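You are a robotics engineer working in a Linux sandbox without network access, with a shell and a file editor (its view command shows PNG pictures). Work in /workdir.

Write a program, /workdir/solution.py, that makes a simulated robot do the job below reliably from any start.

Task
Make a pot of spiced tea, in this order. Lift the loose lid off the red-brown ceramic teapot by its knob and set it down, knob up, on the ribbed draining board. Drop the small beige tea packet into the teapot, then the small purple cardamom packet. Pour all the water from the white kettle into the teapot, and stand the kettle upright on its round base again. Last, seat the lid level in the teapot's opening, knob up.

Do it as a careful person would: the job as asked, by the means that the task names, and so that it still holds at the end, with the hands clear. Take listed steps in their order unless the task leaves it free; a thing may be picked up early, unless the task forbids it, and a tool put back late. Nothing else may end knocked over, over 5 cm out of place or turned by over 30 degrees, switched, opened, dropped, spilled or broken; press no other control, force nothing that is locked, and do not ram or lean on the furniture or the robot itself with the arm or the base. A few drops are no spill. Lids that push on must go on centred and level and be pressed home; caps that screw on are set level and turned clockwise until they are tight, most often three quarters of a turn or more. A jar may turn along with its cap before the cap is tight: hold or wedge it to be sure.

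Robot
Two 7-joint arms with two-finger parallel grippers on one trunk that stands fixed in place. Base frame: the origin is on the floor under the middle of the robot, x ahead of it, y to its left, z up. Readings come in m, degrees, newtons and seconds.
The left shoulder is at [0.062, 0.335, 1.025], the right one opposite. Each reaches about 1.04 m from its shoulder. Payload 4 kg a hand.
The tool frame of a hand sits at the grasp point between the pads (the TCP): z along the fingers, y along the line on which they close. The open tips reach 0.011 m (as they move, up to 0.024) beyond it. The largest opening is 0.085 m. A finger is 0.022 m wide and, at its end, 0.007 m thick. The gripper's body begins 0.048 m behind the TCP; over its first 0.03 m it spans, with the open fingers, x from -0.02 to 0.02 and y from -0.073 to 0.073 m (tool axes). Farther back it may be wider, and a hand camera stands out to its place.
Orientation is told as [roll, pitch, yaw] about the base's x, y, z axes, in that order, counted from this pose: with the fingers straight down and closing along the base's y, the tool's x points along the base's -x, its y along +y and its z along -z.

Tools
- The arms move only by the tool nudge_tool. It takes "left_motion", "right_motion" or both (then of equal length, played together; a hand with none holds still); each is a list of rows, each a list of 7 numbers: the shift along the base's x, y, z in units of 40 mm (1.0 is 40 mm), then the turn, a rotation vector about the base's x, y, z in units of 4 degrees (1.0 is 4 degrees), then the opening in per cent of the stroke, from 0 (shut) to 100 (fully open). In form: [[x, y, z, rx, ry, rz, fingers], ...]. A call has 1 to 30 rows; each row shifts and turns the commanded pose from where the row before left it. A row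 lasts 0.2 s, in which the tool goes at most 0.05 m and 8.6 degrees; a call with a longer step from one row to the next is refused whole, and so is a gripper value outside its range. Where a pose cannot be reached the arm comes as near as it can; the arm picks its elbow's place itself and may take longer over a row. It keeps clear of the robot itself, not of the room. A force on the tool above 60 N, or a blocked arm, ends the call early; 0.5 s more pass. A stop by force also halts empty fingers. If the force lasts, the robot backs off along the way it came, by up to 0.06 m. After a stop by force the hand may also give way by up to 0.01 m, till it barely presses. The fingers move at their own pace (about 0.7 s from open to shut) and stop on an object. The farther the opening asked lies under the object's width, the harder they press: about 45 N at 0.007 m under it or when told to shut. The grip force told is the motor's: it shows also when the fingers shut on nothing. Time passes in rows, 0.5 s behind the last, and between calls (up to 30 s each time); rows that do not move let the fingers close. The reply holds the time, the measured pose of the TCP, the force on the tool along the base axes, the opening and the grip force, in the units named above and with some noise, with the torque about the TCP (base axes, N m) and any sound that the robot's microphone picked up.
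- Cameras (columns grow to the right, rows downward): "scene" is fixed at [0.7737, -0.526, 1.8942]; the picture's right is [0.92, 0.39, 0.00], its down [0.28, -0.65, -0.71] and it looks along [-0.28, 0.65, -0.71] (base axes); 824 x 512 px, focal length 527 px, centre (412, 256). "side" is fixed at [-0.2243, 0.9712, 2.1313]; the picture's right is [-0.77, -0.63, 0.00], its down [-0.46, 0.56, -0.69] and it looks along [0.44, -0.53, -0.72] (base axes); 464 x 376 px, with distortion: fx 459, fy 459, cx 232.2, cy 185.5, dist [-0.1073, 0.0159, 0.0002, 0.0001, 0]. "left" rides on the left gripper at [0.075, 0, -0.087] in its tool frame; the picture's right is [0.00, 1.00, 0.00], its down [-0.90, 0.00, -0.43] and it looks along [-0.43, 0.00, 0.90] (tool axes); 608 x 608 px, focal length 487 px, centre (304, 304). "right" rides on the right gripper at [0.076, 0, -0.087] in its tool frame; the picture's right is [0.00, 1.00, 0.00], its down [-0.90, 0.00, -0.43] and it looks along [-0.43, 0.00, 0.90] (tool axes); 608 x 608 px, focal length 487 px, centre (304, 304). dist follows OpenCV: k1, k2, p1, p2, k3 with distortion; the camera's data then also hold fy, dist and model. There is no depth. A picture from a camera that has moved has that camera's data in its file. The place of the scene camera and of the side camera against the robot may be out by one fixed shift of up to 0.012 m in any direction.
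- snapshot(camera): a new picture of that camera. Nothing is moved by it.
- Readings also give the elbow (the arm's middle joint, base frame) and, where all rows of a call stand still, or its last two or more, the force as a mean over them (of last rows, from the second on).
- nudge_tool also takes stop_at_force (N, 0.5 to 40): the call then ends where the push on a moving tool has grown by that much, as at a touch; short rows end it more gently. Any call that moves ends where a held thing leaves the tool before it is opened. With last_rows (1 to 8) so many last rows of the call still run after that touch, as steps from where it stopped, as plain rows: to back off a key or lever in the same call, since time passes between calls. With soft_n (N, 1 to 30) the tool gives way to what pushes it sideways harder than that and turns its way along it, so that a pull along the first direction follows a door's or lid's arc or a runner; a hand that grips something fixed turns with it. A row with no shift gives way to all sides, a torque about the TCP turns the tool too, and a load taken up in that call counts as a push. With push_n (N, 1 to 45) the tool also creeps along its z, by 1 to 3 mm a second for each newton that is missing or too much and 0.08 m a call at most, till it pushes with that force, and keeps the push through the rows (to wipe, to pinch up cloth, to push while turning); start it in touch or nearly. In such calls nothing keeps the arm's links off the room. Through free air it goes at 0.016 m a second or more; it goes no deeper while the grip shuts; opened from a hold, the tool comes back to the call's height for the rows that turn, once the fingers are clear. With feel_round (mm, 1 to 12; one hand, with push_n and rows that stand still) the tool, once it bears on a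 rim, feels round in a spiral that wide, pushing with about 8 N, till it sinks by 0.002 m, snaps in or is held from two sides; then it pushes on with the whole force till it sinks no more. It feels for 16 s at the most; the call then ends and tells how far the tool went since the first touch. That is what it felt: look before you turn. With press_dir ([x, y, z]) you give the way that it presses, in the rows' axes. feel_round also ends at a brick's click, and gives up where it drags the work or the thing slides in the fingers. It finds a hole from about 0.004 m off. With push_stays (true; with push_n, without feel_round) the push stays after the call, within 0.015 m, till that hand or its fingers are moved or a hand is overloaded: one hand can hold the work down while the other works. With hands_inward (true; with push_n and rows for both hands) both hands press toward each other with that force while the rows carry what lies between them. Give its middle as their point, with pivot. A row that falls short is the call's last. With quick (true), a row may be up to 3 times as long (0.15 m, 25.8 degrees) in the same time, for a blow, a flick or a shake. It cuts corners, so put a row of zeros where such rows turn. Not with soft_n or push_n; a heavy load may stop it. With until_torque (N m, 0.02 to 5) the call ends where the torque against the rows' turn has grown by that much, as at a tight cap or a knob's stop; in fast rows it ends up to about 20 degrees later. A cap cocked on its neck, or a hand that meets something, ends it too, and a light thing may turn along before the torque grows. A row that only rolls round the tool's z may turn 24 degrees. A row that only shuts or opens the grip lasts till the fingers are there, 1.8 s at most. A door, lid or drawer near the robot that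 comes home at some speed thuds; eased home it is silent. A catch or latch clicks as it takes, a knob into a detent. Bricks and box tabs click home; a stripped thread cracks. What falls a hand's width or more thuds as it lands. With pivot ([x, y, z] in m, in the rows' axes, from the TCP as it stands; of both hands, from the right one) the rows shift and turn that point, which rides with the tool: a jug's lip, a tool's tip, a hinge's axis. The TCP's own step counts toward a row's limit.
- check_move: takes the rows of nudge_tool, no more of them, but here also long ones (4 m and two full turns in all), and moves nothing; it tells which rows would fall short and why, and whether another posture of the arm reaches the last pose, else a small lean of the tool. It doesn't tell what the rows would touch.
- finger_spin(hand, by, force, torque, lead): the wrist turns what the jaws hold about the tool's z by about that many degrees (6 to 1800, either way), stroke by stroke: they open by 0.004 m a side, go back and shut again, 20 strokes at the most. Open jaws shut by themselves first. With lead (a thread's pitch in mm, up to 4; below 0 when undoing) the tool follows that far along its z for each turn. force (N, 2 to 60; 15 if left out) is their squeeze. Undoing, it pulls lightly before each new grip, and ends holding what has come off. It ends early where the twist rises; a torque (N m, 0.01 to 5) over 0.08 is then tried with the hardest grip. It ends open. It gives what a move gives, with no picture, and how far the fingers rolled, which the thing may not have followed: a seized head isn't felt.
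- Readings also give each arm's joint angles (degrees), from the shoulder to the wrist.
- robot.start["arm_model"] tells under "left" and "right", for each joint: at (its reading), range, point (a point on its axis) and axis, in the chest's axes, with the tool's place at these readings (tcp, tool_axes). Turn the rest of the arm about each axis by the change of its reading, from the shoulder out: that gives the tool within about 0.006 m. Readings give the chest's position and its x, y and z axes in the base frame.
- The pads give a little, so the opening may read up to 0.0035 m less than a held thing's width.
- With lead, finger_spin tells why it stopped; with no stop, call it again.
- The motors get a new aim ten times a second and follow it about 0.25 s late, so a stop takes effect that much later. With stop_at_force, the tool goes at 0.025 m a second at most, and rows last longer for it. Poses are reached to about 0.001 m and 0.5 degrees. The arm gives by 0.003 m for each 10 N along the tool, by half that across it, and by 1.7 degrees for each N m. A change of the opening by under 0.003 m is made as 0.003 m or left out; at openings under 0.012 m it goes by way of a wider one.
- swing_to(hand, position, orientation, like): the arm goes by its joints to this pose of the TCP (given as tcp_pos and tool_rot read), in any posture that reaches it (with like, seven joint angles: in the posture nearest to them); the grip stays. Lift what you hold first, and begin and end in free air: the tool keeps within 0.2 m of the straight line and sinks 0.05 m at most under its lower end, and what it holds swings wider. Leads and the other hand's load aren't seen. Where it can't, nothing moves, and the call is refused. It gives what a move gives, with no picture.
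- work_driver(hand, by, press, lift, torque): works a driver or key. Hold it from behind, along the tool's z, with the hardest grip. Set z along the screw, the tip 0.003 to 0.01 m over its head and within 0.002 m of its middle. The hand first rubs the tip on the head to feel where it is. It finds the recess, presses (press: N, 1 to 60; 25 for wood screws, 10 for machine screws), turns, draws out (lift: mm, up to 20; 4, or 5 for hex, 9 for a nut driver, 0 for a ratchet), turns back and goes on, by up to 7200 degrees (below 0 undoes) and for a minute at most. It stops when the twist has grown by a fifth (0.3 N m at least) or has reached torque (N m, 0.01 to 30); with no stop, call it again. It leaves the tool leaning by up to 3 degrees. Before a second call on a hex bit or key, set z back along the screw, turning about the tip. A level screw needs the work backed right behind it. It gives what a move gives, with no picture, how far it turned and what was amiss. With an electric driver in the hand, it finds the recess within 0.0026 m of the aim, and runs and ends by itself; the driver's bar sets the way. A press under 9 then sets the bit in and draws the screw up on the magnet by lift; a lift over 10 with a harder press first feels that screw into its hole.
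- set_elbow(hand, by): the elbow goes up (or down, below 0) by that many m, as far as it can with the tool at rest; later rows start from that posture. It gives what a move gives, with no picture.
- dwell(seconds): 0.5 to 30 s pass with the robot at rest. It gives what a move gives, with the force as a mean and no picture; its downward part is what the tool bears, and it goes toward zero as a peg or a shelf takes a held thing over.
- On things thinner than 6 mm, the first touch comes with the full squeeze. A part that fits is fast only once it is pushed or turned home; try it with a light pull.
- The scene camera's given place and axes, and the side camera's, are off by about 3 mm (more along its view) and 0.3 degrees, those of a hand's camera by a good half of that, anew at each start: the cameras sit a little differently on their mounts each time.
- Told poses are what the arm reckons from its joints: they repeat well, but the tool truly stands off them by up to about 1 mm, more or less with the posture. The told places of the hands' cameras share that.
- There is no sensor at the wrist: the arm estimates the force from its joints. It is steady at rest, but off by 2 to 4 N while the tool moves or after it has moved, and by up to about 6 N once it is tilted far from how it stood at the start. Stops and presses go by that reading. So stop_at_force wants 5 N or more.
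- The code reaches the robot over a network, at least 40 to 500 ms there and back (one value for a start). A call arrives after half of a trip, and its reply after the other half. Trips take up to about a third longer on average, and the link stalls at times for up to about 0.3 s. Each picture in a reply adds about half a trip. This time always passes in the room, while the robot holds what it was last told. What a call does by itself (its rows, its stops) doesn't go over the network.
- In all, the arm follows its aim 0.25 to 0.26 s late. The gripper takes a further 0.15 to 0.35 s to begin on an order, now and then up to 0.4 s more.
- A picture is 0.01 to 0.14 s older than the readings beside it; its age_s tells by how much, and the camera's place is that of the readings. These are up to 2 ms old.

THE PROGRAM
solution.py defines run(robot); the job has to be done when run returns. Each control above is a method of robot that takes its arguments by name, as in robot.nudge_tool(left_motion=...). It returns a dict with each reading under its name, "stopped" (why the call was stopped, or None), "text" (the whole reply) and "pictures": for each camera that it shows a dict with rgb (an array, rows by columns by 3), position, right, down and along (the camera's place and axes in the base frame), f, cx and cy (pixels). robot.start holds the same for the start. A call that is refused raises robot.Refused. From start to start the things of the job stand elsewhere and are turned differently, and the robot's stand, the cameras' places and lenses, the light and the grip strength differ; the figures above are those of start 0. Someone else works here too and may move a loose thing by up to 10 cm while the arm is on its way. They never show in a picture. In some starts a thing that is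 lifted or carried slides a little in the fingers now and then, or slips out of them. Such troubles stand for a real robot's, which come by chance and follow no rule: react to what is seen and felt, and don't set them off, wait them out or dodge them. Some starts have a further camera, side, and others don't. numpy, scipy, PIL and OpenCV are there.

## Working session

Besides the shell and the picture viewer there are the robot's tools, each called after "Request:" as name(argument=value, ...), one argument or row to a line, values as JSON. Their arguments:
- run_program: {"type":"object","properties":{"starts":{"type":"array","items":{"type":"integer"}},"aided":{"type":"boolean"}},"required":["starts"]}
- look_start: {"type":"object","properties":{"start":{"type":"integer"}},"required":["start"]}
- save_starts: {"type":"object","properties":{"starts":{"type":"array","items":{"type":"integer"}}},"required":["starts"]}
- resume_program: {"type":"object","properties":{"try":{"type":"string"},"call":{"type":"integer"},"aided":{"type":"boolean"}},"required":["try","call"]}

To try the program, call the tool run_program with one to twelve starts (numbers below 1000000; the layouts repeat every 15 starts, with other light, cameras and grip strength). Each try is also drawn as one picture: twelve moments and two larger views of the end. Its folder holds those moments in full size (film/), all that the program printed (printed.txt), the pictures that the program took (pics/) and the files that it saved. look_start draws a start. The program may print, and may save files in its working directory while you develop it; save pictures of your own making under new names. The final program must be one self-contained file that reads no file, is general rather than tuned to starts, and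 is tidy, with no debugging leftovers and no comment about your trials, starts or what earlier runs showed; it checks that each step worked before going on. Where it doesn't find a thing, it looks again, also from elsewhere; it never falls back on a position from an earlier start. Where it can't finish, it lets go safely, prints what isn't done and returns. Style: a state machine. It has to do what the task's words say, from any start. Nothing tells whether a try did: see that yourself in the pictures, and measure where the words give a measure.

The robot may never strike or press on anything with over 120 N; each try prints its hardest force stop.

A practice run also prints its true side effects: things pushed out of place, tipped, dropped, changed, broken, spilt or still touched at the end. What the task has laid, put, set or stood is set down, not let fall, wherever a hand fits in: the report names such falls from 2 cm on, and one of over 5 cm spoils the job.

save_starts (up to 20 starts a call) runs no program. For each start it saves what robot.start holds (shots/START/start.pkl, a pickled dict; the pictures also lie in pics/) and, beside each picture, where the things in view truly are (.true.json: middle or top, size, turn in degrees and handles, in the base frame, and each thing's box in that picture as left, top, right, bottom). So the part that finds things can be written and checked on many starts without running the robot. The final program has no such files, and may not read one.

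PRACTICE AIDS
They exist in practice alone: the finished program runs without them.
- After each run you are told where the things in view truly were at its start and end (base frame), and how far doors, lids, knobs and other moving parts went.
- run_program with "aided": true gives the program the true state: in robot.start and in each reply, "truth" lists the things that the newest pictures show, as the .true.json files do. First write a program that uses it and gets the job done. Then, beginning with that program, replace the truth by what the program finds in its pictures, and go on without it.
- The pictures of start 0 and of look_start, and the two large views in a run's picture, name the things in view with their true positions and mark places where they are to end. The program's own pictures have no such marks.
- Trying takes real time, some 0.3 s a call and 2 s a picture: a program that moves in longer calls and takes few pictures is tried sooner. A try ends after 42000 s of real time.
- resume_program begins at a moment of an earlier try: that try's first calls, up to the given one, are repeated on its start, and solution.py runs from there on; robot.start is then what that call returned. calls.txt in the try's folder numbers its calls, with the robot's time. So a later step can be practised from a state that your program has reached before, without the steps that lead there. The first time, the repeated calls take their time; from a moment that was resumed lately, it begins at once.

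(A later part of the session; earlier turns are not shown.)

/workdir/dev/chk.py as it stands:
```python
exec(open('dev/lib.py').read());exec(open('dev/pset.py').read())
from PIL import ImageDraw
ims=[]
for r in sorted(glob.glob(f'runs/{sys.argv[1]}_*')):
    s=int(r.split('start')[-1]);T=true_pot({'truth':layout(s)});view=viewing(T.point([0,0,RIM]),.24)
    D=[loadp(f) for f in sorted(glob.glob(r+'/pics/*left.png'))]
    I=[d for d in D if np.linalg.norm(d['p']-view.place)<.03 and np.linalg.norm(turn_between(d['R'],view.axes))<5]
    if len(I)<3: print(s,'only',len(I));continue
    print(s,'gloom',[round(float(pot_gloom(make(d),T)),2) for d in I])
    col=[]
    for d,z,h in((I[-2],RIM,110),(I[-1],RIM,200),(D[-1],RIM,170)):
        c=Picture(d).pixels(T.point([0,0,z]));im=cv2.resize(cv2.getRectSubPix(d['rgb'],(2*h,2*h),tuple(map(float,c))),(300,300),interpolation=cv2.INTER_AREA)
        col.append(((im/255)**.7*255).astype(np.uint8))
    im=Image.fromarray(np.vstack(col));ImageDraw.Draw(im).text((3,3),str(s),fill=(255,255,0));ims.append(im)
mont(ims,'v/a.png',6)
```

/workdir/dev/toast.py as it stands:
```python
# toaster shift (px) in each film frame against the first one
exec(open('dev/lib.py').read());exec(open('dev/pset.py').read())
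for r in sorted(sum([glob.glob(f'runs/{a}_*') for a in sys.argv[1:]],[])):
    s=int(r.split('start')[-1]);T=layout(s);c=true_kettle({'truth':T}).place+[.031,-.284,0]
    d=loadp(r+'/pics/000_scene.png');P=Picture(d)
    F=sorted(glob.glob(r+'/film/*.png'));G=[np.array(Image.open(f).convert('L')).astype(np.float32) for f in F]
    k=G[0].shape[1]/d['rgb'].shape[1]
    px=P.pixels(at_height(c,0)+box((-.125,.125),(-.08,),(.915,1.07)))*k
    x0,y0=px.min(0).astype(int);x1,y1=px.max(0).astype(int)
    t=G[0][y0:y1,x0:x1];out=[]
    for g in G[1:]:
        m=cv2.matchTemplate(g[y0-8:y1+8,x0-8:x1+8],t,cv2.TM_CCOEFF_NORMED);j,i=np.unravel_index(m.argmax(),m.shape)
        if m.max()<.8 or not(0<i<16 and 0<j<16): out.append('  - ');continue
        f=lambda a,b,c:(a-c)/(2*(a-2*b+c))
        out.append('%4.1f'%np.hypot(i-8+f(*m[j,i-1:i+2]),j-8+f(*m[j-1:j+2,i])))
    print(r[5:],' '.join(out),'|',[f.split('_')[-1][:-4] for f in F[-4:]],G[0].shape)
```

Request:
run_program(
  starts=[83,84,85,86,87,88,89,90,91,92,93,94],
)

```text
start 83: the program ran to its end; ended at 280 s after 163 calls; force stops 0; side effects: none; picture: runs/033_start83/film.png
truly, at the start (base frame, m): teapot lid middle [0.466, 0.417, 1.039], turned -79.0 degrees; draining board top [0.6, 0.085, 0.918], turned 0.0 degrees; assam packet middle [0.461, 0.098, 0.925], turned 131.0 degrees; teapot middle [0.465, 0.421, 0.969], turned -79.0 degrees; cardamom packet middle [0.637, 0.113, 0.925], turned -102.0 degrees; kettle middle [0.79, 0.623, 1.024], turned -60.0 degrees; tap spout middle [0.736, -0.211, 1.179], turned to 0.0 degrees (shut 0.0, open 72.0)
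truly, at the end (base frame, m): teapot lid middle [0.467, 0.417, 1.039], turned -78.0 degrees; draining board top [0.6, 0.085, 0.918], turned 0.0 degrees; teapot middle [0.465, 0.421, 0.969], turned -79.0 degrees; kettle middle [0.786, 0.621, 1.024], turned -71.0 degrees; kettle base top [0.774, 0.651, 0.927], turned 0.0 degrees; gas hob front left knob middle [0.334, 0.665, 0.93], turned to 0.0 degrees (shut 0.0, open 160.0); tap spout middle [0.736, -0.211, 1.179], turned to 0.0 degrees (shut 0.0, open 72.0); oven temperature dial middle [0.191, 0.576, 0.812], turned to 0.0 degrees (shut 0.0, open 260.0)
truly, parts that move: tap spout turns from 0 (shut) to 72 (open) degrees: 0 at the start, 0 to 0 on the way, 0 at the end; gas hob front left knob turns from 0 (shut) to 160 (open) degrees: 0 at the start, 0 to 0 on the way, 0 at the end; kettle switch turns from 0 (shut) to 14 (open) degrees: 0 at the start, 0 to 0 on the way, 0 at the end; toaster lever slides from 0 (shut) to 68 (open) mm: -0 at the start, -0 to -0 on the way, -0 at the end; kettle lid turns from 0 (shut) to 82 (open) degrees: -0 at the start, -0 to -0 on the way, -0 at the end; gas hob back left knob turns from 0 (shut) to 160 (open) degrees: 0 at the start, 0 to 0 on the way, 0 at the end; corner cupboard drawer slides from 0 (shut) to 390 (open) mm: 0 at the start, 0 to 0 on the way, 0 at the end; toaster browning dial turns from 0 (shut) to 250 (open) degrees: 100 at the start, 100 to 100 on the way, 100 at the end
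Setback while trying to take a packet: beige: moved by 0.059 m
The tea is made.

start 84: the program ran to its end; ended at 300 s after 163 calls; force stops 0; side effects: none; picture: runs/033_start84/film.png
truly, at the start (base frame, m): teapot lid middle [0.379, 0.361, 1.039], turned -8.0 degrees; draining board top [0.55, 0.085, 0.918], turned 0.0 degrees; assam packet middle [0.486, 0.129, 0.925], turned -50.0 degrees; teapot middle [0.375, 0.361, 0.969], turned -8.0 degrees; cardamom packet middle [0.429, -0.004, 0.925], turned -23.0 degrees; kettle middle [0.74, 0.623, 1.024], turned -60.0 degrees; tap spout middle [0.686, -0.211, 1.179], turned to 0.0 degrees (shut 0.0, open 72.0); gas hob front left knob middle [0.284, 0.665, 0.93], turned to 0.0 degrees (shut 0.0, open 160.0); cold tap middle [0.763, -0.285, 0.966], turned to 0.0 degrees (shut 0.0, open 80.0)
truly, at the end (base frame, m): teapot lid middle [0.379, 0.362, 1.039], turned -8.0 degrees; draining board top [0.55, 0.085, 0.918], turned 0.0 degrees; teapot middle [0.375, 0.361, 0.969], turned -8.0 degrees; kettle middle [0.741, 0.624, 1.024], turned -62.0 degrees; kettle base top [0.724, 0.651, 0.927], turned 0.0 degrees; tap spout middle [0.686, -0.211, 1.179], turned to 0.0 degrees (shut 0.0, open 72.0); gas hob front left knob middle [0.284, 0.665, 0.93], turned to 0.0 degrees (shut 0.0, open 160.0); cold tap middle [0.763, -0.285, 0.966], turned to 0.0 degrees (shut 0.0, open 80.0); gas hob back left knob middle [0.347, 0.764, 0.93], turned to 0.0 degrees (shut 0.0, open 160.0)
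truly, parts that move: tap spout turns from 0 (shut) to 72 (open) degrees: 0 at the start, 0 to 0 on the way, 0 at the end; gas hob front left knob turns from 0 (shut) to 160 (open) degrees: 0 at the start, 0 to 0 on the way, 0 at the end; cold tap turns from 0 (shut) to 80 (open) degrees: 0 at the start, 0 to 0 on the way, 0 at the end; toaster lever slides from 0 (shut) to 68 (open) mm: -0 at the start, -0 to -0 on the way, -0 at the end; kettle switch turns from 0 (shut) to 14 (open) degrees: 0 at the start, 0 to 0 on the way, 0 at the end; corner cupboard drawer slides from 0 (shut) to 390 (open) mm: 0 at the start, 0 to 0 on the way, 0 at the end; oven temperature dial turns from 0 (shut) to 260 (open) degrees: 0 at the start, 0 to 0 on the way, 0 at the end; gas hob back left knob turns from 0 (shut) to 160 (open) degrees: 0 at the start, 0 to 0 on the way, 0 at the end
Setback while trying to take a packet: beige: turned
The tea is made.

start 85: the program ran to its end; ended at 286 s after 170 calls; force stops 0; side effects: none; picture: runs/033_start85/film.png
truly, at the start (base frame, m): teapot lid middle [0.439, 0.45, 1.039], turned 74.0 degrees; draining board top [0.55, 0.085, 0.918], turned 0.0 degrees; assam packet middle [0.744, 0.214, 0.925], turned -121.0 degrees; teapot middle [0.438, 0.447, 0.969], turned 74.0 degrees; cardamom packet middle [0.511, 0.152, 0.925], turned 11.0 degrees; kettle middle [0.74, 0.623, 1.024], turned -60.0 degrees; tap spout middle [0.686, -0.211, 1.179], turned to 0.0 degrees (shut 0.0, open 72.0); cold tap middle [0.763, -0.285, 0.966], turned to 0.0 degrees (shut 0.0, open 80.0)
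truly, at the end (base frame, m): teapot lid middle [0.44, 0.45, 1.039], turned 75.0 degrees; draining board top [0.55, 0.085, 0.918], turned 0.0 degrees; assam packet middle [0.446, 0.456, 0.944], turned 69.0 degrees; teapot middle [0.438, 0.447, 0.969], turned 74.0 degrees; cardamom packet middle [0.45, 0.467, 0.956], turned -106.0 degrees; kettle middle [0.731, 0.621, 1.024], turned -78.0 degrees; kettle base top [0.724, 0.651, 0.927], turned 0.0 degrees; tap spout middle [0.686, -0.211, 1.179], turned to 0.0 degrees (shut 0.0, open 72.0); gas hob front left knob middle [0.284, 0.665, 0.93], turned to 0.0 degrees (shut 0.0, open 160.0); cold tap middle [0.763, -0.285, 0.966], turned to 0.0 degrees (shut 0.0, open 80.0); gas hob back left knob middle [0.347, 0.764, 0.93], turned to 0.0 degrees (shut 0.0, open 160.0)
truly, parts that move: tap spout turns from 0 (shut) to 72 (open) degrees: 0 at the start, 0 to 0 on the way, 0 at the end; cold tap turns from 0 (shut) to 80 (open) degrees: 0 at the start, 0 to 0 on the way, 0 at the end; gas hob front left knob turns from 0 (shut) to 160 (open) degrees: 0 at the start, 0 to 0 on the way, 0 at the end; kettle switch turns from 0 (shut) to 14 (open) degrees: 0 at the start, 0 to 0 on the way, 0 at the end; kettle lid turns from 0 (shut) to 82 (open) degrees: -0 at the start, -0 to -0 on the way, -0 at the end; toaster lever slides from 0 (shut) to 68 (open) mm: -0 at the start, -0 to -0 on the way, -0 at the end; gas hob back left knob turns from 0 (shut) to 160 (open) degrees: 0 at the start, 0 to 0 on the way, 0 at the end; corner cupboard drawer slides from 0 (shut) to 390 (open) mm: 0 at the start, 0 to 0 on the way, 0 at the end
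Setback while trying to take a packet: beige: moved by 0.012 m
Setback while trying to take a packet: beige: moved by 0.054 m
The tea is made.

start 86: the program ran to its end; ended at 371 s after 178 calls; force stops 0; side effects: none; picture: runs/033_start86/film.png
truly, at the start (base frame, m): teapot lid middle [0.489, 0.495, 1.039], turned 107.0 degrees; draining board top [0.6, 0.085, 0.918], turned 0.0 degrees; assam packet middle [0.712, 0.229, 0.925], turned 179.0 degrees; teapot middle [0.49, 0.492, 0.969], turned 107.0 degrees; cardamom packet middle [0.571, 0.223, 0.925], turned -14.0 degrees; kettle middle [0.79, 0.623, 1.024], turned -60.0 degrees; tap spout middle [0.736, -0.211, 1.179], turned to 0.0 degrees (shut 0.0, open 72.0); gas hob front left knob middle [0.334, 0.665, 0.93], turned to 0.0 degrees (shut 0.0, open 160.0)
truly, at the end (base frame, m): teapot lid middle [0.49, 0.493, 1.039], turned 106.0 degrees; draining board top [0.6, 0.085, 0.918], turned 0.0 degrees; teapot middle [0.49, 0.492, 0.969], turned 107.0 degrees; kettle middle [0.788, 0.622, 1.024], turned -67.0 degrees; kettle base top [0.774, 0.651, 0.927], turned 0.0 degrees; gas hob front left knob middle [0.334, 0.665, 0.93], turned to 0.0 degrees (shut 0.0, open 160.0); tap spout middle [0.736, -0.211, 1.179], turned to 0.0 degrees (shut 0.0, open 72.0); oven temperature dial middle [0.191, 0.576, 0.812], turned to 0.0 degrees (shut 0.0, open 260.0)
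truly, parts that move: tap spout turns from 0 (shut) to 72 (open) degrees: 0 at the start, 0 to 0 on the way, 0 at the end; gas hob front left knob turns from 0 (shut) to 160 (open) degrees: 0 at the start, 0 to 0 on the way, 0 at the end; kettle switch turns from 0 (shut) to 14 (open) degrees: 0 at the start, 0 to 0 on the way, 0 at the end; kettle lid turns from 0 (shut) to 82 (open) degrees: -0 at the start, -0 to -0 on the way, -0 at the end; gas hob back left knob turns from 0 (shut) to 160 (open) degrees: 0 at the start, 0 to 0 on the way, 0 at the end; toaster lever slides from 0 (shut) to 68 (open) mm: -0 at the start, -0 to -0 on the way, -0 at the end; toaster cancel button slides from 0 (shut) to 2 (open) mm: -0 at the start, -0 to -0 on the way, -0 at the end; corner cupboard drawer slides from 0 (shut) to 390 (open) mm: 0 at the start, 0 to 0 on the way, 0 at the end
Setback while trying to take a packet: purple: turned
Setback while trying to take the lid by its knob: stopped in row 3 (left hand): the held thing left the tool; the commanded pose is now the measured one
The tea is made.

start 87: the program ran to its end; ended at 254 s after 153 calls; force stops 0; side effects: none; picture: runs/033_start87/film.png
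truly, at the start (base frame, m): teapot lid middle [0.463, 0.433, 1.039], turned -109.0 degrees; draining board top [0.6, 0.085, 0.918], turned 0.0 degrees; assam packet middle [0.788, 0.081, 0.925], turned 56.0 degrees; teapot middle [0.464, 0.436, 0.969], turned -109.0 degrees; cardamom packet middle [0.488, 0.134, 0.925], turned 82.0 degrees; kettle middle [0.79, 0.623, 1.024], turned -60.0 degrees; tap spout middle [0.736, -0.211, 1.179], turned to 0.0 degrees (shut 0.0, open 72.0); gas hob front left knob middle [0.334, 0.665, 0.93], turned to 0.0 degrees (shut 0.0, open 160.0)
truly, at the end (base frame, m): teapot lid middle [0.463, 0.434, 1.039], turned -108.0 degrees; draining board top [0.6, 0.085, 0.918], turned 0.0 degrees; teapot middle [0.464, 0.436, 0.969], turned -109.0 degrees; kettle middle [0.785, 0.622, 1.024], turned -67.0 degrees; kettle base top [0.774, 0.651, 0.927], turned 0.0 degrees; gas hob front left knob middle [0.334, 0.665, 0.93], turned to 0.0 degrees (shut 0.0, open 160.0); tap spout middle [0.736, -0.211, 1.179], turned to 0.0 degrees (shut 0.0, open 72.0); oven temperature dial middle [0.191, 0.576, 0.812], turned to 0.0 degrees (shut 0.0, open 260.0)
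truly, parts that move: tap spout turns from 0 (shut) to 72 (open) degrees: 0 at the start, 0 to 0 on the way, 0 at the end; gas hob front left knob turns from 0 (shut) to 160 (open) degrees: 0 at the start, 0 to 0 on the way, 0 at the end; kettle switch turns from 0 (shut) to 14 (open) degrees: 0 at the start, 0 to 0 on the way, 0 at the end; toaster lever slides from 0 (shut) to 68 (open) mm: -0 at the start, -0 to -0 on the way, -0 at the end; kettle lid turns from 0 (shut) to 82 (open) degrees: -0 at the start, -0 to -0 on the way, -0 at the end; gas hob back left knob turns from 0 (shut) to 160 (open) degrees: 0 at the start, 0 to 0 on the way, 0 at the end; corner cupboard drawer slides from 0 (shut) to 390 (open) mm: 0 at the start, 0 to 0 on the way, 0 at the end; oven temperature dial turns from 0 (shut) to 260 (open) degrees: 0 at the start, 0 to 0 on the way, 0 at the end
The tea is made.

start 88: the program ran to its end; ended at 293 s after 153 calls; force stops 0; side effects: none; picture: runs/033_start88/film.png
truly, at the start (base frame, m): teapot lid middle [0.35, 0.426, 1.039], turned -96.0 degrees; draining board top [0.5, 0.085, 0.918], turned 0.0 degrees; assam packet middle [0.41, 0.086, 0.925], turned 25.0 degrees; teapot middle [0.35, 0.43, 0.969], turned -96.0 degrees; cardamom packet middle [0.484, 0.202, 0.925], turned 171.0 degrees; kettle middle [0.69, 0.623, 1.024], turned -60.0 degrees; tap spout middle [0.636, -0.211, 1.179], turned to 0.0 degrees (shut 0.0, open 72.0); cold tap middle [0.713, -0.285, 0.966], turned to 0.0 degrees (shut 0.0, open 80.0); hot tap middle [0.713, -0.155, 0.966], turned to 0.0 degrees (shut 0.0, open 80.0)
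truly, at the end (base frame, m): teapot lid middle [0.351, 0.426, 1.039], turned -97.0 degrees; draining board top [0.5, 0.085, 0.918], turned 0.0 degrees; teapot middle [0.35, 0.43, 0.969], turned -96.0 degrees; cardamom packet middle [0.35, 0.408, 0.955], turned -117.0 degrees; kettle middle [0.689, 0.624, 1.024], turned -63.0 degrees; kettle base top [0.674, 0.651, 0.927], turned 0.0 degrees; tap spout middle [0.636, -0.211, 1.179], turned to 0.0 degrees (shut 0.0, open 72.0); gas hob front left knob middle [0.234, 0.665, 0.93], turned to 0.0 degrees (shut 0.0, open 160.0); cold tap middle [0.713, -0.285, 0.966], turned to 0.0 degrees (shut 0.0, open 80.0); hot tap middle [0.713, -0.155, 0.966], turned to 0.0 degrees (shut 0.0, open 80.0); sink plug middle [0.68, -0.11, 0.933], turned 0.0 degrees; gas hob back left knob middle [0.297, 0.764, 0.93], turned to 0.0 degrees (shut 0.0, open 160.0)
truly, parts that move: tap spout turns from 0 (shut) to 72 (open) degrees: 0 at the start, 0 to 0 on the way, 0 at the end; cold tap turns from 0 (shut) to 80 (open) degrees: 0 at the start, 0 to 0 on the way, 0 at the end; hot tap turns from 0 (shut) to 80 (open) degrees: 0 at the start, 0 to 0 on the way, 0 at the end; gas hob front left knob turns from 0 (shut) to 160 (open) degrees: 0 at the start, 0 to 0 on the way, 0 at the end; kettle switch turns from 0 (shut) to 14 (open) degrees: 0 at the start, 0 to 0 on the way, 0 at the end; toaster lever slides from 0 (shut) to 68 (open) mm: -0 at the start, -0 to -0 on the way, -0 at the end; kettle lid turns from 0 (shut) to 82 (open) degrees: -0 at the start, -0 to -0 on the way, -0 at the end; toaster cancel button slides from 0 (shut) to 2 (open) mm: -0 at the start, -0 to -0 on the way, -0 at the end
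The tea is made.

start 89: the program ran to its end; ended at 258 s after 153 calls; force stops 0; side effects: none; picture: runs/033_start89/film.png
truly, at the start (base frame, m): teapot lid middle [0.388, 0.471, 1.039], turned -111.0 degrees; draining board top [0.55, 0.085, 0.918], turned 0.0 degrees; assam packet middle [0.653, 0.169, 0.925], turned 74.0 degrees; teapot middle [0.389, 0.474, 0.969], turned -111.0 degrees; cardamom packet middle [0.423, 0.042, 0.925], turned 121.0 degrees; kettle middle [0.74, 0.623, 1.024], turned -60.0 degrees; tap spout middle [0.686, -0.211, 1.179], turned to 0.0 degrees (shut 0.0, open 72.0)
truly, at the end (base frame, m): teapot lid middle [0.387, 0.471, 1.039], turned -106.0 degrees; teapot middle [0.391, 0.474, 0.969], turned -111.0 degrees; kettle middle [0.735, 0.623, 1.024], turned -76.0 degrees; kettle base top [0.724, 0.651, 0.927], turned 0.0 degrees; tap spout middle [0.686, -0.211, 1.179], turned to 0.0 degrees (shut 0.0, open 72.0); gas hob front left knob middle [0.284, 0.665, 0.93], turned to 0.0 degrees (shut 0.0, open 160.0); cold tap middle [0.763, -0.285, 0.966], turned to 0.0 degrees (shut 0.0, open 80.0); gas hob back left knob middle [0.347, 0.764, 0.93], turned to 0.0 degrees (shut 0.0, open 160.0)
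truly, parts that move: tap spout turns from 0 (shut) to 72 (open) degrees: 0 at the start, 0 to 0 on the way, 0 at the end; gas hob front left knob turns from 0 (shut) to 160 (open) degrees: 0 at the start, 0 to 0 on the way, 0 at the end; kettle switch turns from 0 (shut) to 14 (open) degrees: 0 at the start, 0 to 0 on the way, 0 at the end; gas hob back left knob turns from 0 (shut) to 160 (open) degrees: 0 at the start, 0 to 0 on the way, 0 at the end; kettle lid turns from 0 (shut) to 82 (open) degrees: -0 at the start, -0 to -0 on the way, -0 at the end; toaster lever slides from 0 (shut) to 68 (open) mm: -0 at the start, -0 to -0 on the way, -0 at the end; oven temperature dial turns from 0 (shut) to 260 (open) degrees: 0 at the start, 0 to 0 on the way, 0 at the end; corner cupboard drawer slides from 0 (shut) to 390 (open) mm: 0 at the start, 0 to 0 on the way, 0 at the end
The tea is made.

start 90: the program ran to its end; ended at 302 s after 153 calls; force stops 0; side effects: none; picture: runs/033_start90/film.png
truly, at the start (base frame, m): teapot lid middle [0.396, 0.494, 1.039], turned 90.0 degrees; draining board top [0.5, 0.085, 0.918], turned 0.0 degrees; assam packet middle [0.426, 0.003, 0.925], turned 58.0 degrees; teapot middle [0.396, 0.49, 0.969], turned 90.0 degrees; cardamom packet middle [0.372, 0.168, 0.925], turned -114.0 degrees; kettle middle [0.69, 0.623, 1.024], turned -60.0 degrees; tap spout middle [0.636, -0.211, 1.179], turned to 0.0 degrees (shut 0.0, open 72.0); cold tap middle [0.713, -0.285, 0.966], turned to 0.0 degrees (shut 0.0, open 80.0); hot tap middle [0.713, -0.155, 0.966], turned to 0.0 degrees (shut 0.0, open 80.0); sink plug middle [0.68, -0.11, 0.933], turned 0.0 degrees
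truly, at the end (base frame, m): teapot lid middle [0.397, 0.495, 1.039], turned 90.0 degrees; draining board top [0.5, 0.085, 0.918], turned 0.0 degrees; teapot middle [0.396, 0.49, 0.969], turned 90.0 degrees; kettle middle [0.691, 0.624, 1.024], turned -62.0 degrees; kettle base top [0.674, 0.651, 0.927], turned 0.0 degrees; tap spout middle [0.636, -0.211, 1.179], turned to 0.0 degrees (shut 0.0, open 72.0); gas hob front left knob middle [0.234, 0.665, 0.93], turned to 0.0 degrees (shut 0.0, open 160.0); cold tap middle [0.713, -0.285, 0.966], turned to 0.0 degrees (shut 0.0, open 80.0); hot tap middle [0.713, -0.155, 0.966], turned to 0.0 degrees (shut 0.0, open 80.0); sink plug middle [0.68, -0.11, 0.933], turned 0.0 degrees; gas hob back left knob middle [0.297, 0.764, 0.93], turned to 0.0 degrees (shut 0.0, open 160.0)
truly, parts that move: tap spout turns from 0 (shut) to 72 (open) degrees: 0 at the start, 0 to 0 on the way, 0 at the end; cold tap turns from 0 (shut) to 80 (open) degrees: 0 at the start, 0 to 0 on the way, 0 at the end; hot tap turns from 0 (shut) to 80 (open) degrees: 0 at the start, 0 to 0 on the way, 0 at the end; gas hob front left knob turns from 0 (shut) to 160 (open) degrees: 0 at the start, 0 to 0 on the way, 0 at the end; kettle switch turns from 0 (shut) to 14 (open) degrees: 0 at the start, 0 to 0 on the way, 0 at the end; kettle lid turns from 0 (shut) to 82 (open) degrees: -0 at the start, -0 to -0 on the way, -0 at the end; toaster lever slides from 0 (shut) to 68 (open) mm: -0 at the start, -0 to -0 on the way, -0 at the end; gas hob back left knob turns from 0 (shut) to 160 (open) degrees: 0 at the start, 0 to 0 on the way, 0 at the end
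The tea is made.

start 91: the program ran to its end; ended at 302 s after 153 calls; force stops 0; side effects: none; picture: runs/033_start91/film.png
truly, at the start (base frame, m): teapot lid middle [0.463, 0.46, 1.039], turned -37.0 degrees; draining board top [0.6, 0.135, 0.918], turned 0.0 degrees; assam packet middle [0.711, 0.218, 0.925], turned 161.0 degrees; teapot middle [0.46, 0.462, 0.969], turned -37.0 degrees; cardamom packet middle [0.612, 0.12, 0.925], turned -77.0 degrees; kettle middle [0.79, 0.673, 1.024], turned -60.0 degrees; tap spout middle [0.736, -0.161, 1.179], turned to 0.0 degrees (shut 0.0, open 72.0)
truly, at the end (base frame, m): teapot lid middle [0.465, 0.461, 1.039], turned -37.0 degrees; draining board top [0.6, 0.135, 0.918], turned 0.0 degrees; teapot middle [0.46, 0.462, 0.969], turned -37.0 degrees; kettle middle [0.784, 0.67, 1.024], turned -80.0 degrees; kettle base top [0.774, 0.701, 0.927], turned 0.0 degrees; tap spout middle [0.736, -0.161, 1.179], turned to 0.0 degrees (shut 0.0, open 72.0); gas hob front left knob middle [0.334, 0.715, 0.93], turned to 0.0 degrees (shut 0.0, open 160.0)
truly, parts that move: tap spout turns from 0 (shut) to 72 (open) degrees: 0 at the start, 0 to 0 on the way, 0 at the end; gas hob front left knob turns from 0 (shut) to 160 (open) degrees: 0 at the start, 0 to 0 on the way, 0 at the end; kettle switch turns from 0 (shut) to 14 (open) degrees: 0 at the start, 0 to 0 on the way, 0 at the end; toaster lever slides from 0 (shut) to 68 (open) mm: -0 at the start, -0 to -0 on the way, -0 at the end; kettle lid turns from 0 (shut) to 82 (open) degrees: -0 at the start, -0 to -0 on the way, -0 at the end; toaster cancel button slides from 0 (shut) to 2 (open) mm: -0 at the start, -0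 to -0 on the way, -0 at the end; corner cupboard drawer slides from 0 (shut) to 390 (open) mm: 0 at the start, 0 to 0 on the way, 0 at the end; gas hob back left knob turns from 0 (shut) to 160 (open) degrees: 0 at the start, 0 to 0 on the way, 0 at the end
The tea is made.

start 92: the program ran to its end; ended at 297 s after 159 calls; force stops 0; side effects: none; picture: runs/033_start92/film.png
truly, at the start (base frame, m): teapot lid middle [0.464, 0.401, 1.039], turned -3.0 degrees; draining board top [0.6, 0.035, 0.918], turned 0.0 degrees; assam packet middle [0.729, -0.063, 0.925], turned -123.0 degrees; teapot middle [0.46, 0.401, 0.969], turned -3.0 degrees; cardamom packet middle [0.439, -0.074, 0.925], turned 157.0 degrees; kettle middle [0.79, 0.573, 1.024], turned -60.0 degrees; tap spout middle [0.736, -0.261, 1.179], turned to 0.0 degrees (shut 0.0, open 72.0); gas hob front left knob middle [0.334, 0.615, 0.93], turned to 0.0 degrees (shut 0.0, open 160.0); gas hob back left knob middle [0.397, 0.714, 0.93], turned to 0.0 degrees (shut 0.0, open 160.0)
truly, at the end (base frame, m): teapot lid middle [0.464, 0.402, 1.039], turned -3.0 degrees; draining board top [0.6, 0.035, 0.918], turned 0.0 degrees; teapot middle [0.46, 0.401, 0.969], turned -3.0 degrees; kettle middle [0.79, 0.573, 1.024], turned -61.0 degrees; kettle base top [0.774, 0.601, 0.927], turned 0.0 degrees; gas hob front left knob middle [0.334, 0.615, 0.93], turned to 0.0 degrees (shut 0.0, open 160.0); tap spout middle [0.736, -0.261, 1.179], turned to 0.0 degrees (shut 0.0, open 72.0); gas hob back left knob middle [0.397, 0.714, 0.93], turned to 0.0 degrees (shut 0.0, open 160.0); oven temperature dial middle [0.191, 0.526, 0.812], turned to 0.0 degrees (shut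 0.0, open 260.0)
truly, parts that move: tap spout turns from 0 (shut) to 72 (open) degrees: 0 at the start, 0 to 0 on the way, 0 at the end; gas hob front left knob turns from 0 (shut) to 160 (open) degrees: 0 at the start, 0 to 0 on the way, 0 at the end; gas hob back left knob turns from 0 (shut) to 160 (open) degrees: 0 at the start, 0 to 0 on the way, 0 at the end; kettle switch turns from 0 (shut) to 14 (open) degrees: 0 at the start, 0 to 0 on the way, 0 at the end; kettle lid turns from 0 (shut) to 82 (open) degrees: -0 at the start, -0 to -0 on the way, -0 at the end; toaster lever slides from 0 (shut) to 68 (open) mm: -0 at the start, -0 to -0 on the way, -0 at the end; oven temperature dial turns from 0 (shut) to 260 (open) degrees: 0 at the start, 0 to 0 on the way, 0 at the end; toaster browning dial turns from 0 (shut) to 250 (open) degrees: 100 at the start, 100 to 100 on the way, 100 at the end
The tea is made.

start 93: the program ran to its end; ended at 273 s after 153 calls; force stops 0; side effects: none; picture: runs/033_start93/film.png
truly, at the start (base frame, m): teapot lid middle [0.362, 0.419, 1.039], turned -39.0 degrees; draining board top [0.5, 0.085, 0.918], turned 0.0 degrees; assam packet middle [0.614, 0.0, 0.925], turned -42.0 degrees; teapot middle [0.359, 0.421, 0.969], turned -39.0 degrees; cardamom packet middle [0.331, 0.166, 0.925], turned -10.0 degrees; kettle middle [0.69, 0.623, 1.024], turned -60.0 degrees; tap spout middle [0.636, -0.211, 1.179], turned to 0.0 degrees (shut 0.0, open 72.0); cold tap middle [0.713, -0.285, 0.966], turned to 0.0 degrees (shut 0.0, open 80.0); hot tap middle [0.713, -0.155, 0.966], turned to 0.0 degrees (shut 0.0, open 80.0); kettle lid middle [0.677, 0.648, 1.125], turned to -0.0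 degrees (shut 0.0, open 82.0); toaster lever middle [0.705, 0.339, 1.032], slid to -0.0 (shut 0.0, open 0.068); sink plug middle [0.68, -0.11, 0.933], turned 0.0 degrees; kettle switch middle [0.618, 0.554, 0.948], turned to 0.0 degrees (shut 0.0, open 14.0)
truly, at the end (base frame, m): teapot lid middle [0.362, 0.42, 1.039], turned -40.0 degrees; draining board top [0.5, 0.085, 0.918], turned 0.0 degrees; teapot middle [0.359, 0.421, 0.969], turned -39.0 degrees; kettle middle [0.69, 0.623, 1.024], turned -64.0 degrees; kettle base top [0.674, 0.651, 0.927], turned 0.0 degrees; tap spout middle [0.636, -0.211, 1.179], turned to 0.0 degrees (shut 0.0, open 72.0); gas hob front left knob middle [0.234, 0.665, 0.93], turned to 0.0 degrees (shut 0.0, open 160.0); cold tap middle [0.713, -0.285, 0.966], turned to 0.0 degrees (shut 0.0, open 80.0); hot tap middle [0.713, -0.155, 0.966], turned to 0.0 degrees (shut 0.0, open 80.0); sink plug middle [0.68, -0.11, 0.933], turned 0.0 degrees; gas hob back left knob middle [0.297, 0.764, 0.93], turned to 0.0 degrees (shut 0.0, open 160.0)
truly, parts that move: tap spout turns from 0 (shut) to 72 (open) degrees: 0 at the start, 0 to 0 on the way, 0 at the end; cold tap turns from 0 (shut) to 80 (open) degrees: 0 at the start, 0 to 0 on the way, 0 at the end; hot tap turns from 0 (shut) to 80 (open) degrees: 0 at the start, 0 to 0 on the way, 0 at the end; kettle lid turns from 0 (shut) to 82 (open) degrees: -0 at the start, -0 to -0 on the way, -0 at the end; toaster lever slides from 0 (shut) to 68 (open) mm: -0 at the start, -0 to -0 on the way, -0 at the end; kettle switch turns from 0 (shut) to 14 (open) degrees: 0 at the start, 0 to 0 on the way, 0 at the end; gas hob front left knob turns from 0 (shut) to 160 (open)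 degrees: 0 at the start, 0 to 0 on the way, 0 at the end; toaster cancel button slides from 0 (shut) to 2 (open) mm: -0 at the start, -0 to -0 on the way, -0 at the end
The tea is made.

start 94: the program ran to its end; ended at 303 s after 163 calls; force stops 0; side effects: none; picture: runs/033_start94/film.png
truly, at the start (base frame, m): teapot lid middle [0.408, 0.417, 1.039], turned -166.0 degrees; draining board top [0.55, 0.135, 0.918], turned 0.0 degrees; assam packet middle [0.697, 0.054, 0.925], turned -151.0 degrees; teapot middle [0.411, 0.418, 0.969], turned -166.0 degrees; cardamom packet middle [0.418, 0.13, 0.925], turned 58.0 degrees; kettle middle [0.74, 0.673, 1.024], turned -60.0 degrees; tap spout middle [0.686, -0.161, 1.179], turned to 0.0 degrees (shut 0.0, open 72.0); cold tap middle [0.763, -0.235, 0.966], turned to 0.0 degrees (shut 0.0, open 80.0)
truly, at the end (base frame, m): teapot lid middle [0.408, 0.418, 1.039], turned -165.0 degrees; draining board top [0.55, 0.135, 0.918], turned 0.0 degrees; teapot middle [0.412, 0.418, 0.969], turned -166.0 degrees; cardamom packet middle [0.427, 0.423, 0.956], turned 27.0 degrees; kettle middle [0.742, 0.675, 1.024], turned -60.0 degrees; tap spout middle [0.686, -0.161, 1.179], turned to 0.0 degrees (shut 0.0, open 72.0); gas hob front left knob middle [0.284, 0.715, 0.93], turned to 0.0 degrees (shut 0.0, open 160.0); cold tap middle [0.763, -0.235, 0.966], turned to 0.0 degrees (shut 0.0, open 80.0)
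truly, parts that move: tap spout turns from 0 (shut) to 72 (open) degrees: 0 at the start, 0 to 0 on the way, 0 at the end; cold tap turns from 0 (shut) to 80 (open) degrees: 0 at the start, 0 to 0 on the way, 0 at the end; gas hob front left knob turns from 0 (shut) to 160 (open) degrees: 0 at the start, 0 to 0 on the way, 0 at the end; toaster lever slides from 0 (shut) to 68 (open) mm: -0 at the start, -0 to -0 on the way, -0 at the end; kettle switch turns from 0 (shut) to 14 (open) degrees: 0 at the start, 0 to 0 on the way, 0 at the end; corner cupboard drawer slides from 0 (shut) to 390 (open) mm: 0 at the start, 0 to 0 on the way, 0 at the end; kettle lid turns from 0 (shut) to 82 (open) degrees: -0 at the start, -0 to -0 on the way, -0 at the end; toaster browning dial turns from 0 (shut) to 250 (open) degrees: 100 at the start, 100 to 100 on the way, 100 at the end
Setback while trying to take the lid by its knob: lid: moved by 0.074 m
The tea is made.
```

```bash
cd /workdir && md5sum solution.py && cp solution.py dev/final_033.py && python3 dev/chk.py 033 && python3 dev/toast.py 033; grep -h "Contact\|Not " runs/033_*/printed.txt; ls runs/033_start86 runs/033_start86/pics | head -80
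```

```text
80cd842c389d3b67594eff624c2450ba  solution.py
83 gloom [1.45, 1.51, 0.67]
84 gloom [1.38, 1.44, 0.68]
85 gloom [1.51, 1.55, 0.74]
86 gloom [1.64, 1.66, 0.73]
87 gloom [1.4, 1.45, 0.7]
88 gloom [1.34, 1.41, 0.68]
89 gloom [1.55, 1.6, 0.67]
90 gloom [1.52, 1.6, 0.67]
91 gloom [1.53, 1.58, 0.71]
92 gloom [1.43, 1.52, 0.66]
93 gloom [1.5, 1.48, 0.63]
94 gloom [1.56, 1.61, 0.74]
033_start83  0.0  0.1  0.0  0.0  0.0  0.0  0.0  0.0  0.0  0.0  0.0 | ['175s', '205s', '241s', '280s'] (400, 640)
033_start84  0.1   -   0.0  0.1  0.1  0.0  0.0  0.0  0.1  0.1  0.0 | ['180s', '208s', '264s', '300s'] (400, 640)
033_start85  0.0  0.1  0.1  0.0  0.0  0.0  0.0  0.0  0.0  0.0  0.0 | ['175s', '199s', '253s', '286s'] (400, 640)
033_start86  0.1  0.1  0.1  0.0  0.1  0.0  0.1  0.0  0.1  0.1  0.0 | ['213s', '255s', '319s', '371s'] (400, 640)
033_start87  0.0  0.1  0.0  0.0  0.0  0.0  0.0  0.0  0.0  0.0  0.0 | ['156s', '190s', '225s', '254s'] (400, 640)
033_start88  0.1  0.1  0.1  0.0  0.1  0.0  0.1  0.0  0.1  0.1  0.0 | ['174s', '218s', '257s', '293s'] (400, 640)
033_start89  0.0  0.1  0.0  0.0  0.0  0.0  0.0  0.0  0.0  0.0  0.0 | ['153s', '190s', '225s', '258s'] (400, 640)
033_start90  0.0  0.1  0.0  0.0  0.0  0.0  0.0  0.0  0.0  0.0  0.0 | ['181s', '225s', '265s', '302s'] (400, 640)
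033_start91  0.0  0.0  0.2  0.0  0.0  0.0  0.0  0.0  0.0  0.0  0.0 | ['180s', '207s', '264s', '302s'] (400, 640)
033_start92  0.1  0.1  0.1  0.1  0.0  0.1  0.1  0.0  0.1  0.1  0.0 | ['181s', '207s', '266s', '297s'] (400, 640)
033_start93  0.1  0.0  0.1  0.0  0.1  0.1  0.1  0.0  0.1  0.1  0.0 | ['168s', '204s', '243s', '273s'] (400, 640)
033_start94  0.1   -    -   0.1  0.1  0.0  0.0  0.0  0.0   -   0.0 | ['176s', '215s', '267s', '303s'] (400, 640)
runs/033_start86:
calls.txt
film
film.png
pics
printed.txt
solution.py

runs/033_start86/pics:
000_left.json
000_left.png
000_right.json
000_right.png
000_scene.json
000_scene.png
000_side.json
000_side.png
004_left.json
004_left.png
005_left.json
005_left.png
008_left.json
008_left.png
012_left.json
012_left.png
014_left.json
014_left.png
019_left.json
019_left.png
022_left.json
022_left.png
024_left.json
024_left.png
031_left.json
031_left.png
037_left.json
037_left.png
039_left.json
039_left.png
044_left.json
044_left.png
049_left.json
049_left.png
051_left.json
051_left.png
060_left.json
060_left.png
061_scene.json
061_scene.png
062_side.json
062_side.png
067_left.json
067_left.png
069_left.json
069_left.png
079_left.json
079_left.png
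081_left.json
081_left.png
086_left.json
086_left.png
090_left.json
090_left.png
092_left.json
092_left.png
100_left.json
100_left.png
101_scene.json
101_scene.png
102_side.json
102_side.png
106_left.json
106_left.png
111_left.json
111_left.png
117_left.json
117_left.png
119_left.json
119_left.png
122_left.json
```

View /workdir/v/a.png

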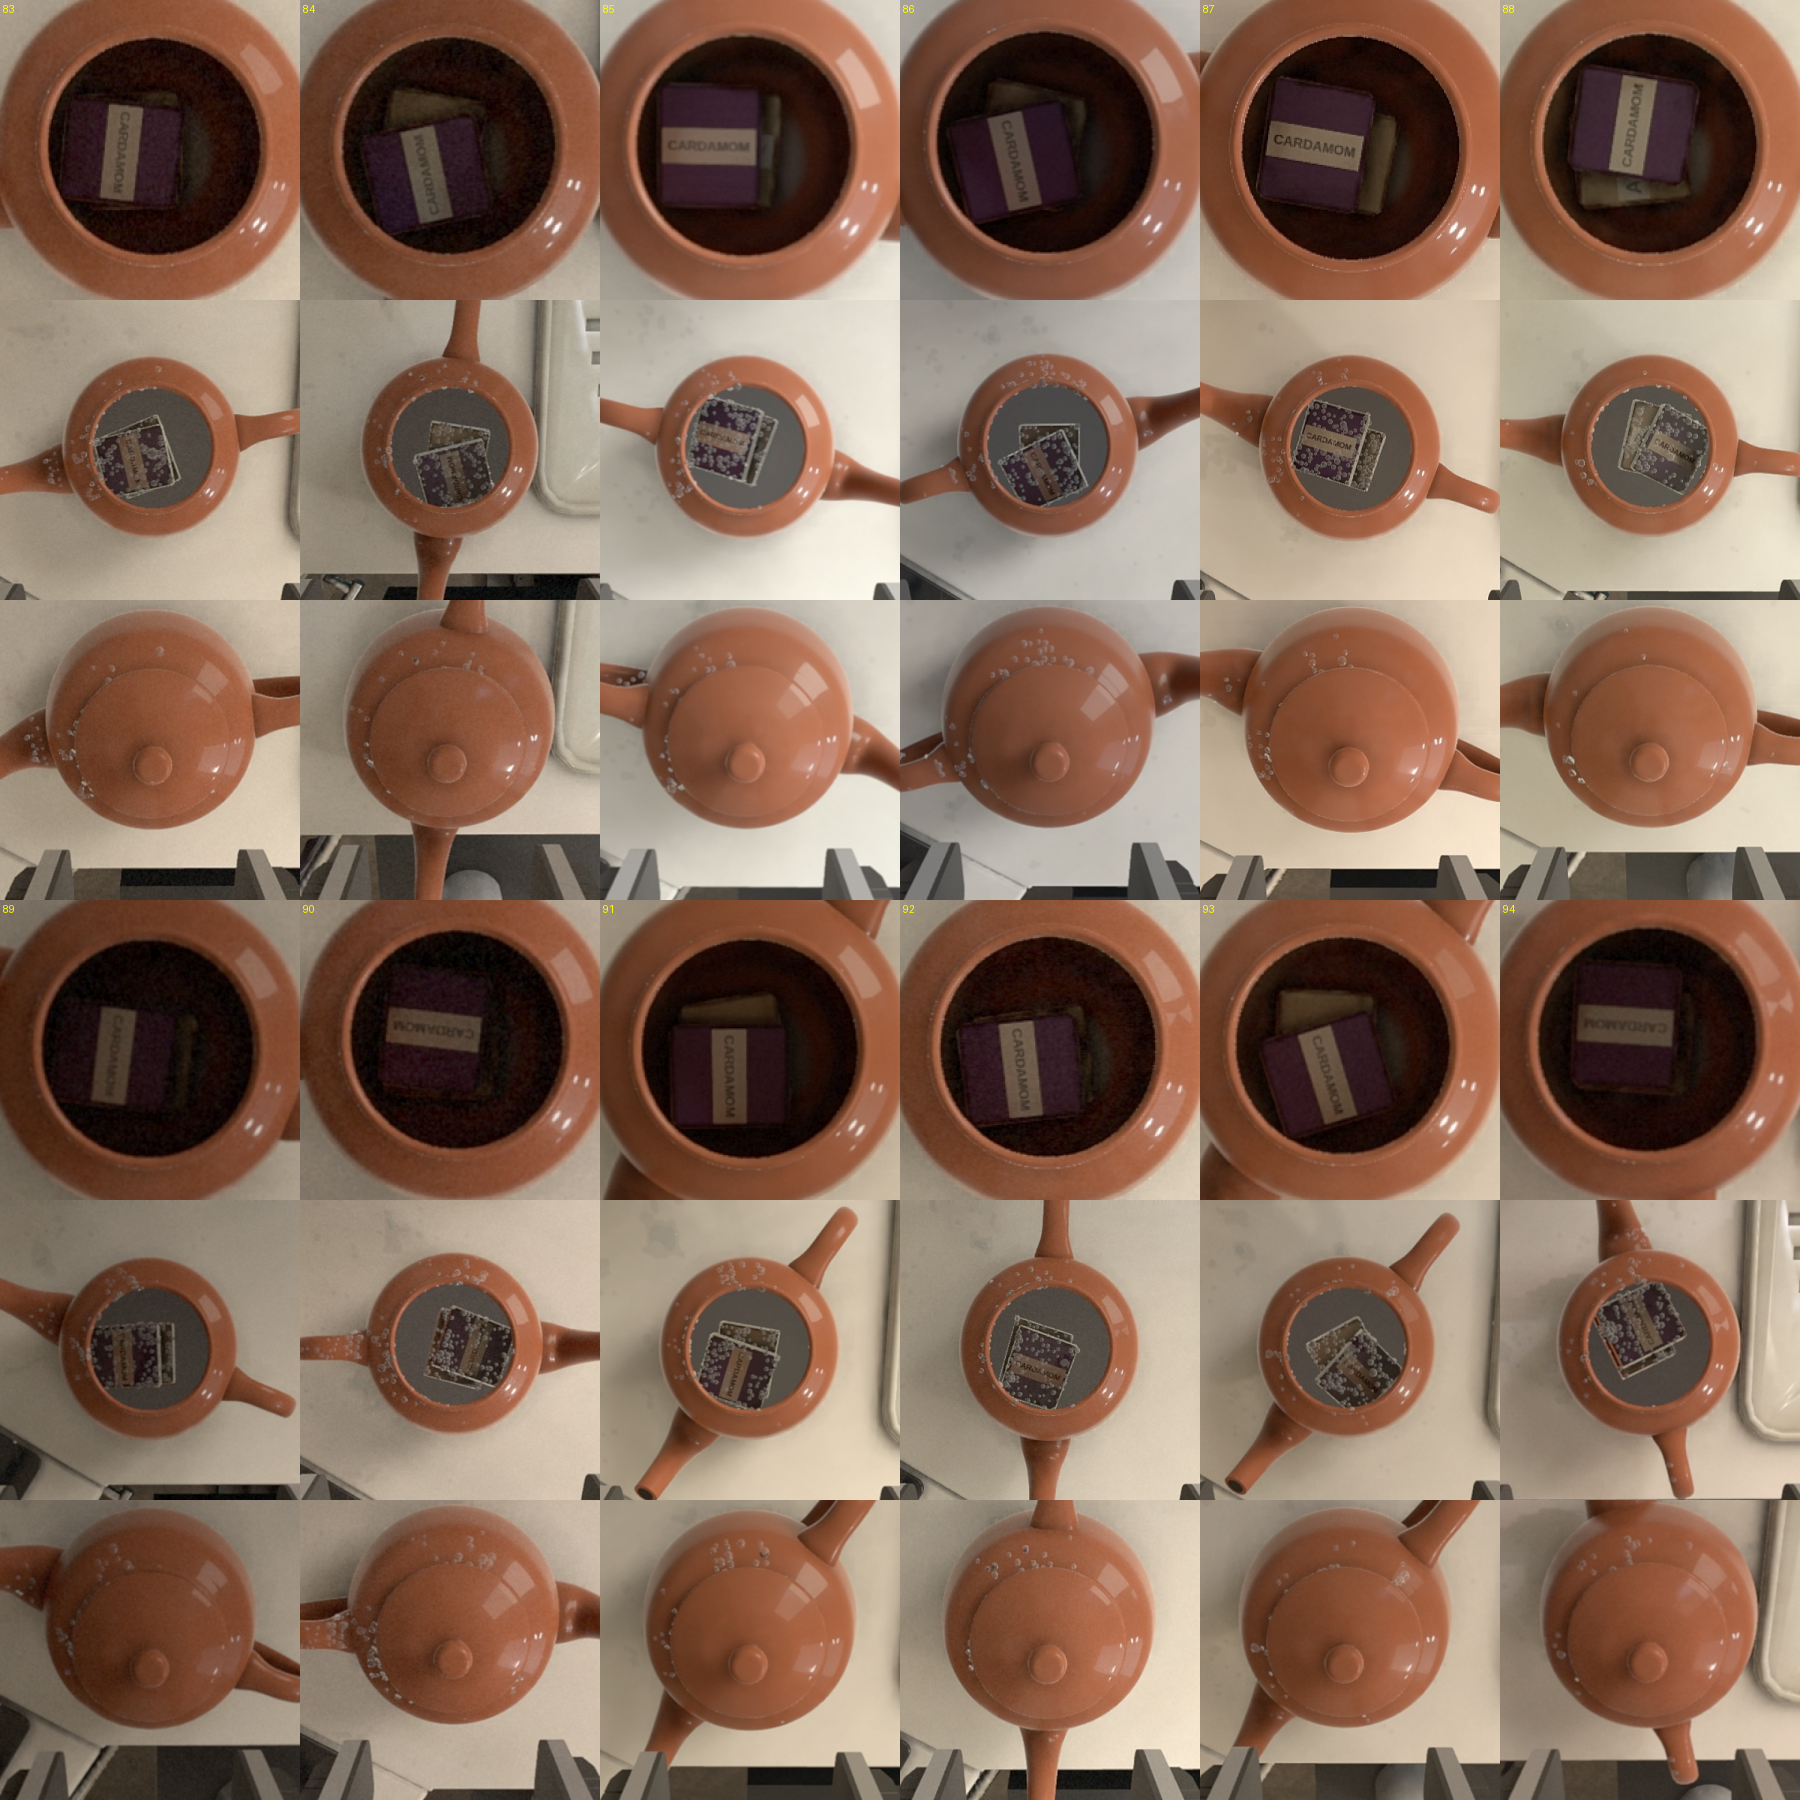

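View /workdir/runs/033_start86/film.png

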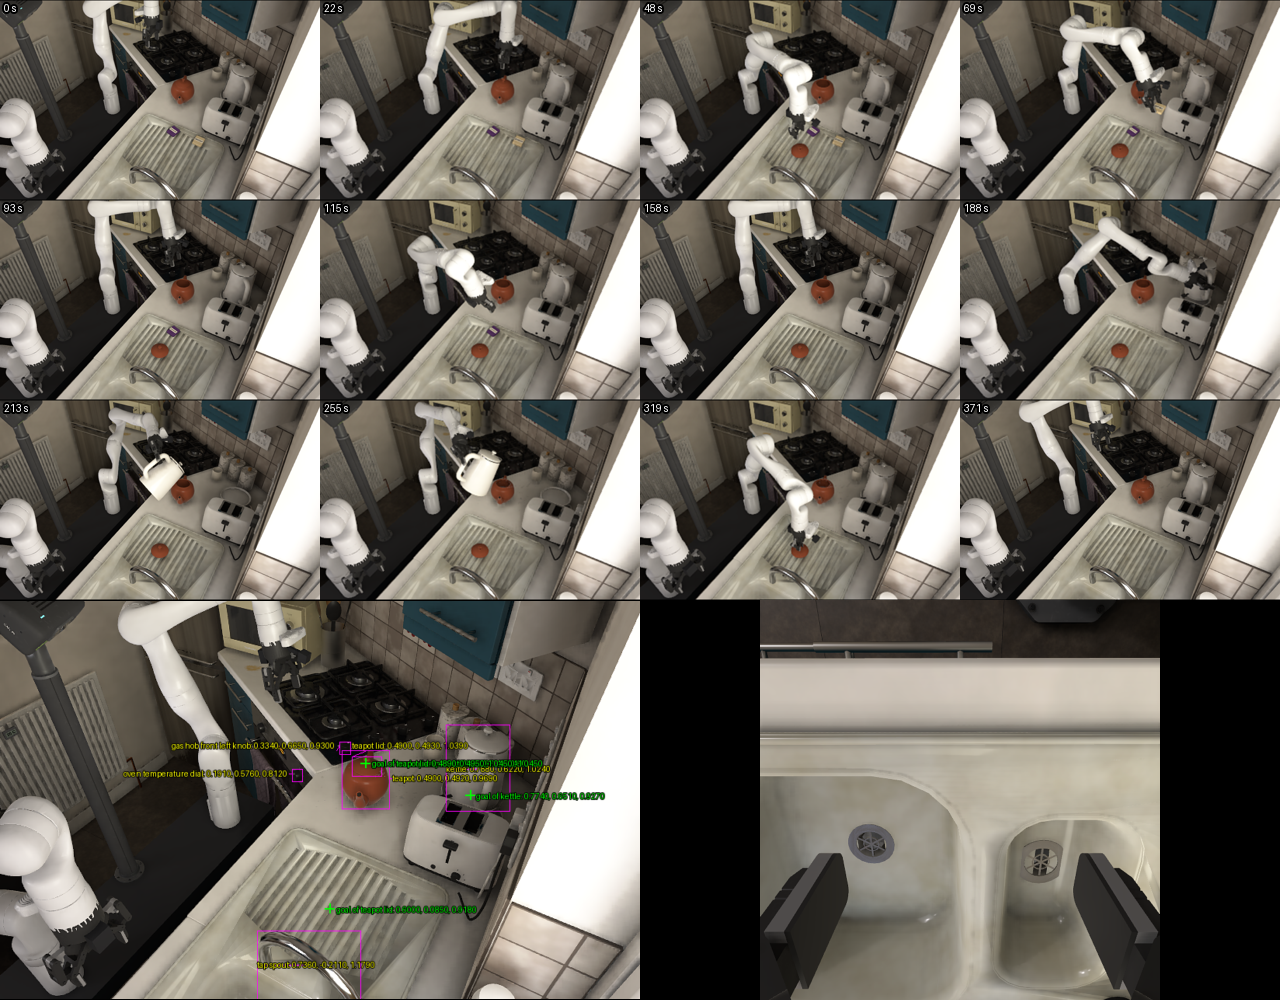

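```bash
cd /workdir && tail -50 runs/033_start86/calls.txt | cut -c1-220; cat runs/033_start86/printed.txt; ls runs/033_start86/pics | tail -30 | grep png
```

```text
129 269.0 s snapshot
130 271.9 s nudge_tool
131 272.3 s snapshot
132 274.9 s nudge_tool
133 277.6 s nudge_tool
134 280.4 s nudge_tool
135 282.5 s nudge_tool
136 284.4 s nudge_tool
137 285.7 s nudge_tool
138 293.9 s swing_to
139 294.3 s snapshot
140 302.3 s swing_to
141 302.8 s snapshot
142 304.9 s nudge_tool
143 308.8 s swing_to
144 310.7 s nudge_tool
145 311.1 s snapshot
146 313.7 s nudge_tool
147 314.1 s snapshot
148 316.9 s nudge_tool
149 319.1 s nudge_tool
150 320.9 s nudge_tool
151 322.3 s dwell
152 324.0 s nudge_tool
153 325.7 s nudge_tool
154 327.2 s nudge_tool
155 330.5 s swing_to
156 331.0 s snapshot
157 333.0 s nudge_tool
158 336.1 s swing_to
159 337.9 s nudge_tool
160 338.3 s snapshot
161 340.2 s nudge_tool
162 340.7 s snapshot
163 343.7 s nudge_tool
164 345.6 s nudge_tool
165 347.3 s nudge_tool
166 347.8 s snapshot
167 353.2 s nudge_tool
168 353.7 s snapshot
169 355.8 s nudge_tool
170 357.1 s nudge_tool
171 360.3 s nudge_tool
172 360.7 s snapshot
173 362.7 s nudge_tool
174 364.5 s nudge_tool
175 365.7 s swing_to
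176 366.2 s snapshot
177 368.0 s nudge_tool
178 370.8 s swing_to
Setback while trying to take a packet: purple: turned
Setback while trying to take the lid by its knob: stopped in row 3 (left hand): the held thing left the tool; the commanded pose is now the measured one
The tea is made.
151_left.png
153_left.png
156_left.png
158_left.png
167_left.png
170_left.png
174_left.png
176_left.png
186_left.png
191_left.png
193_left.png
197_left.png
199_left.png
204_left.png
208_left.png
```

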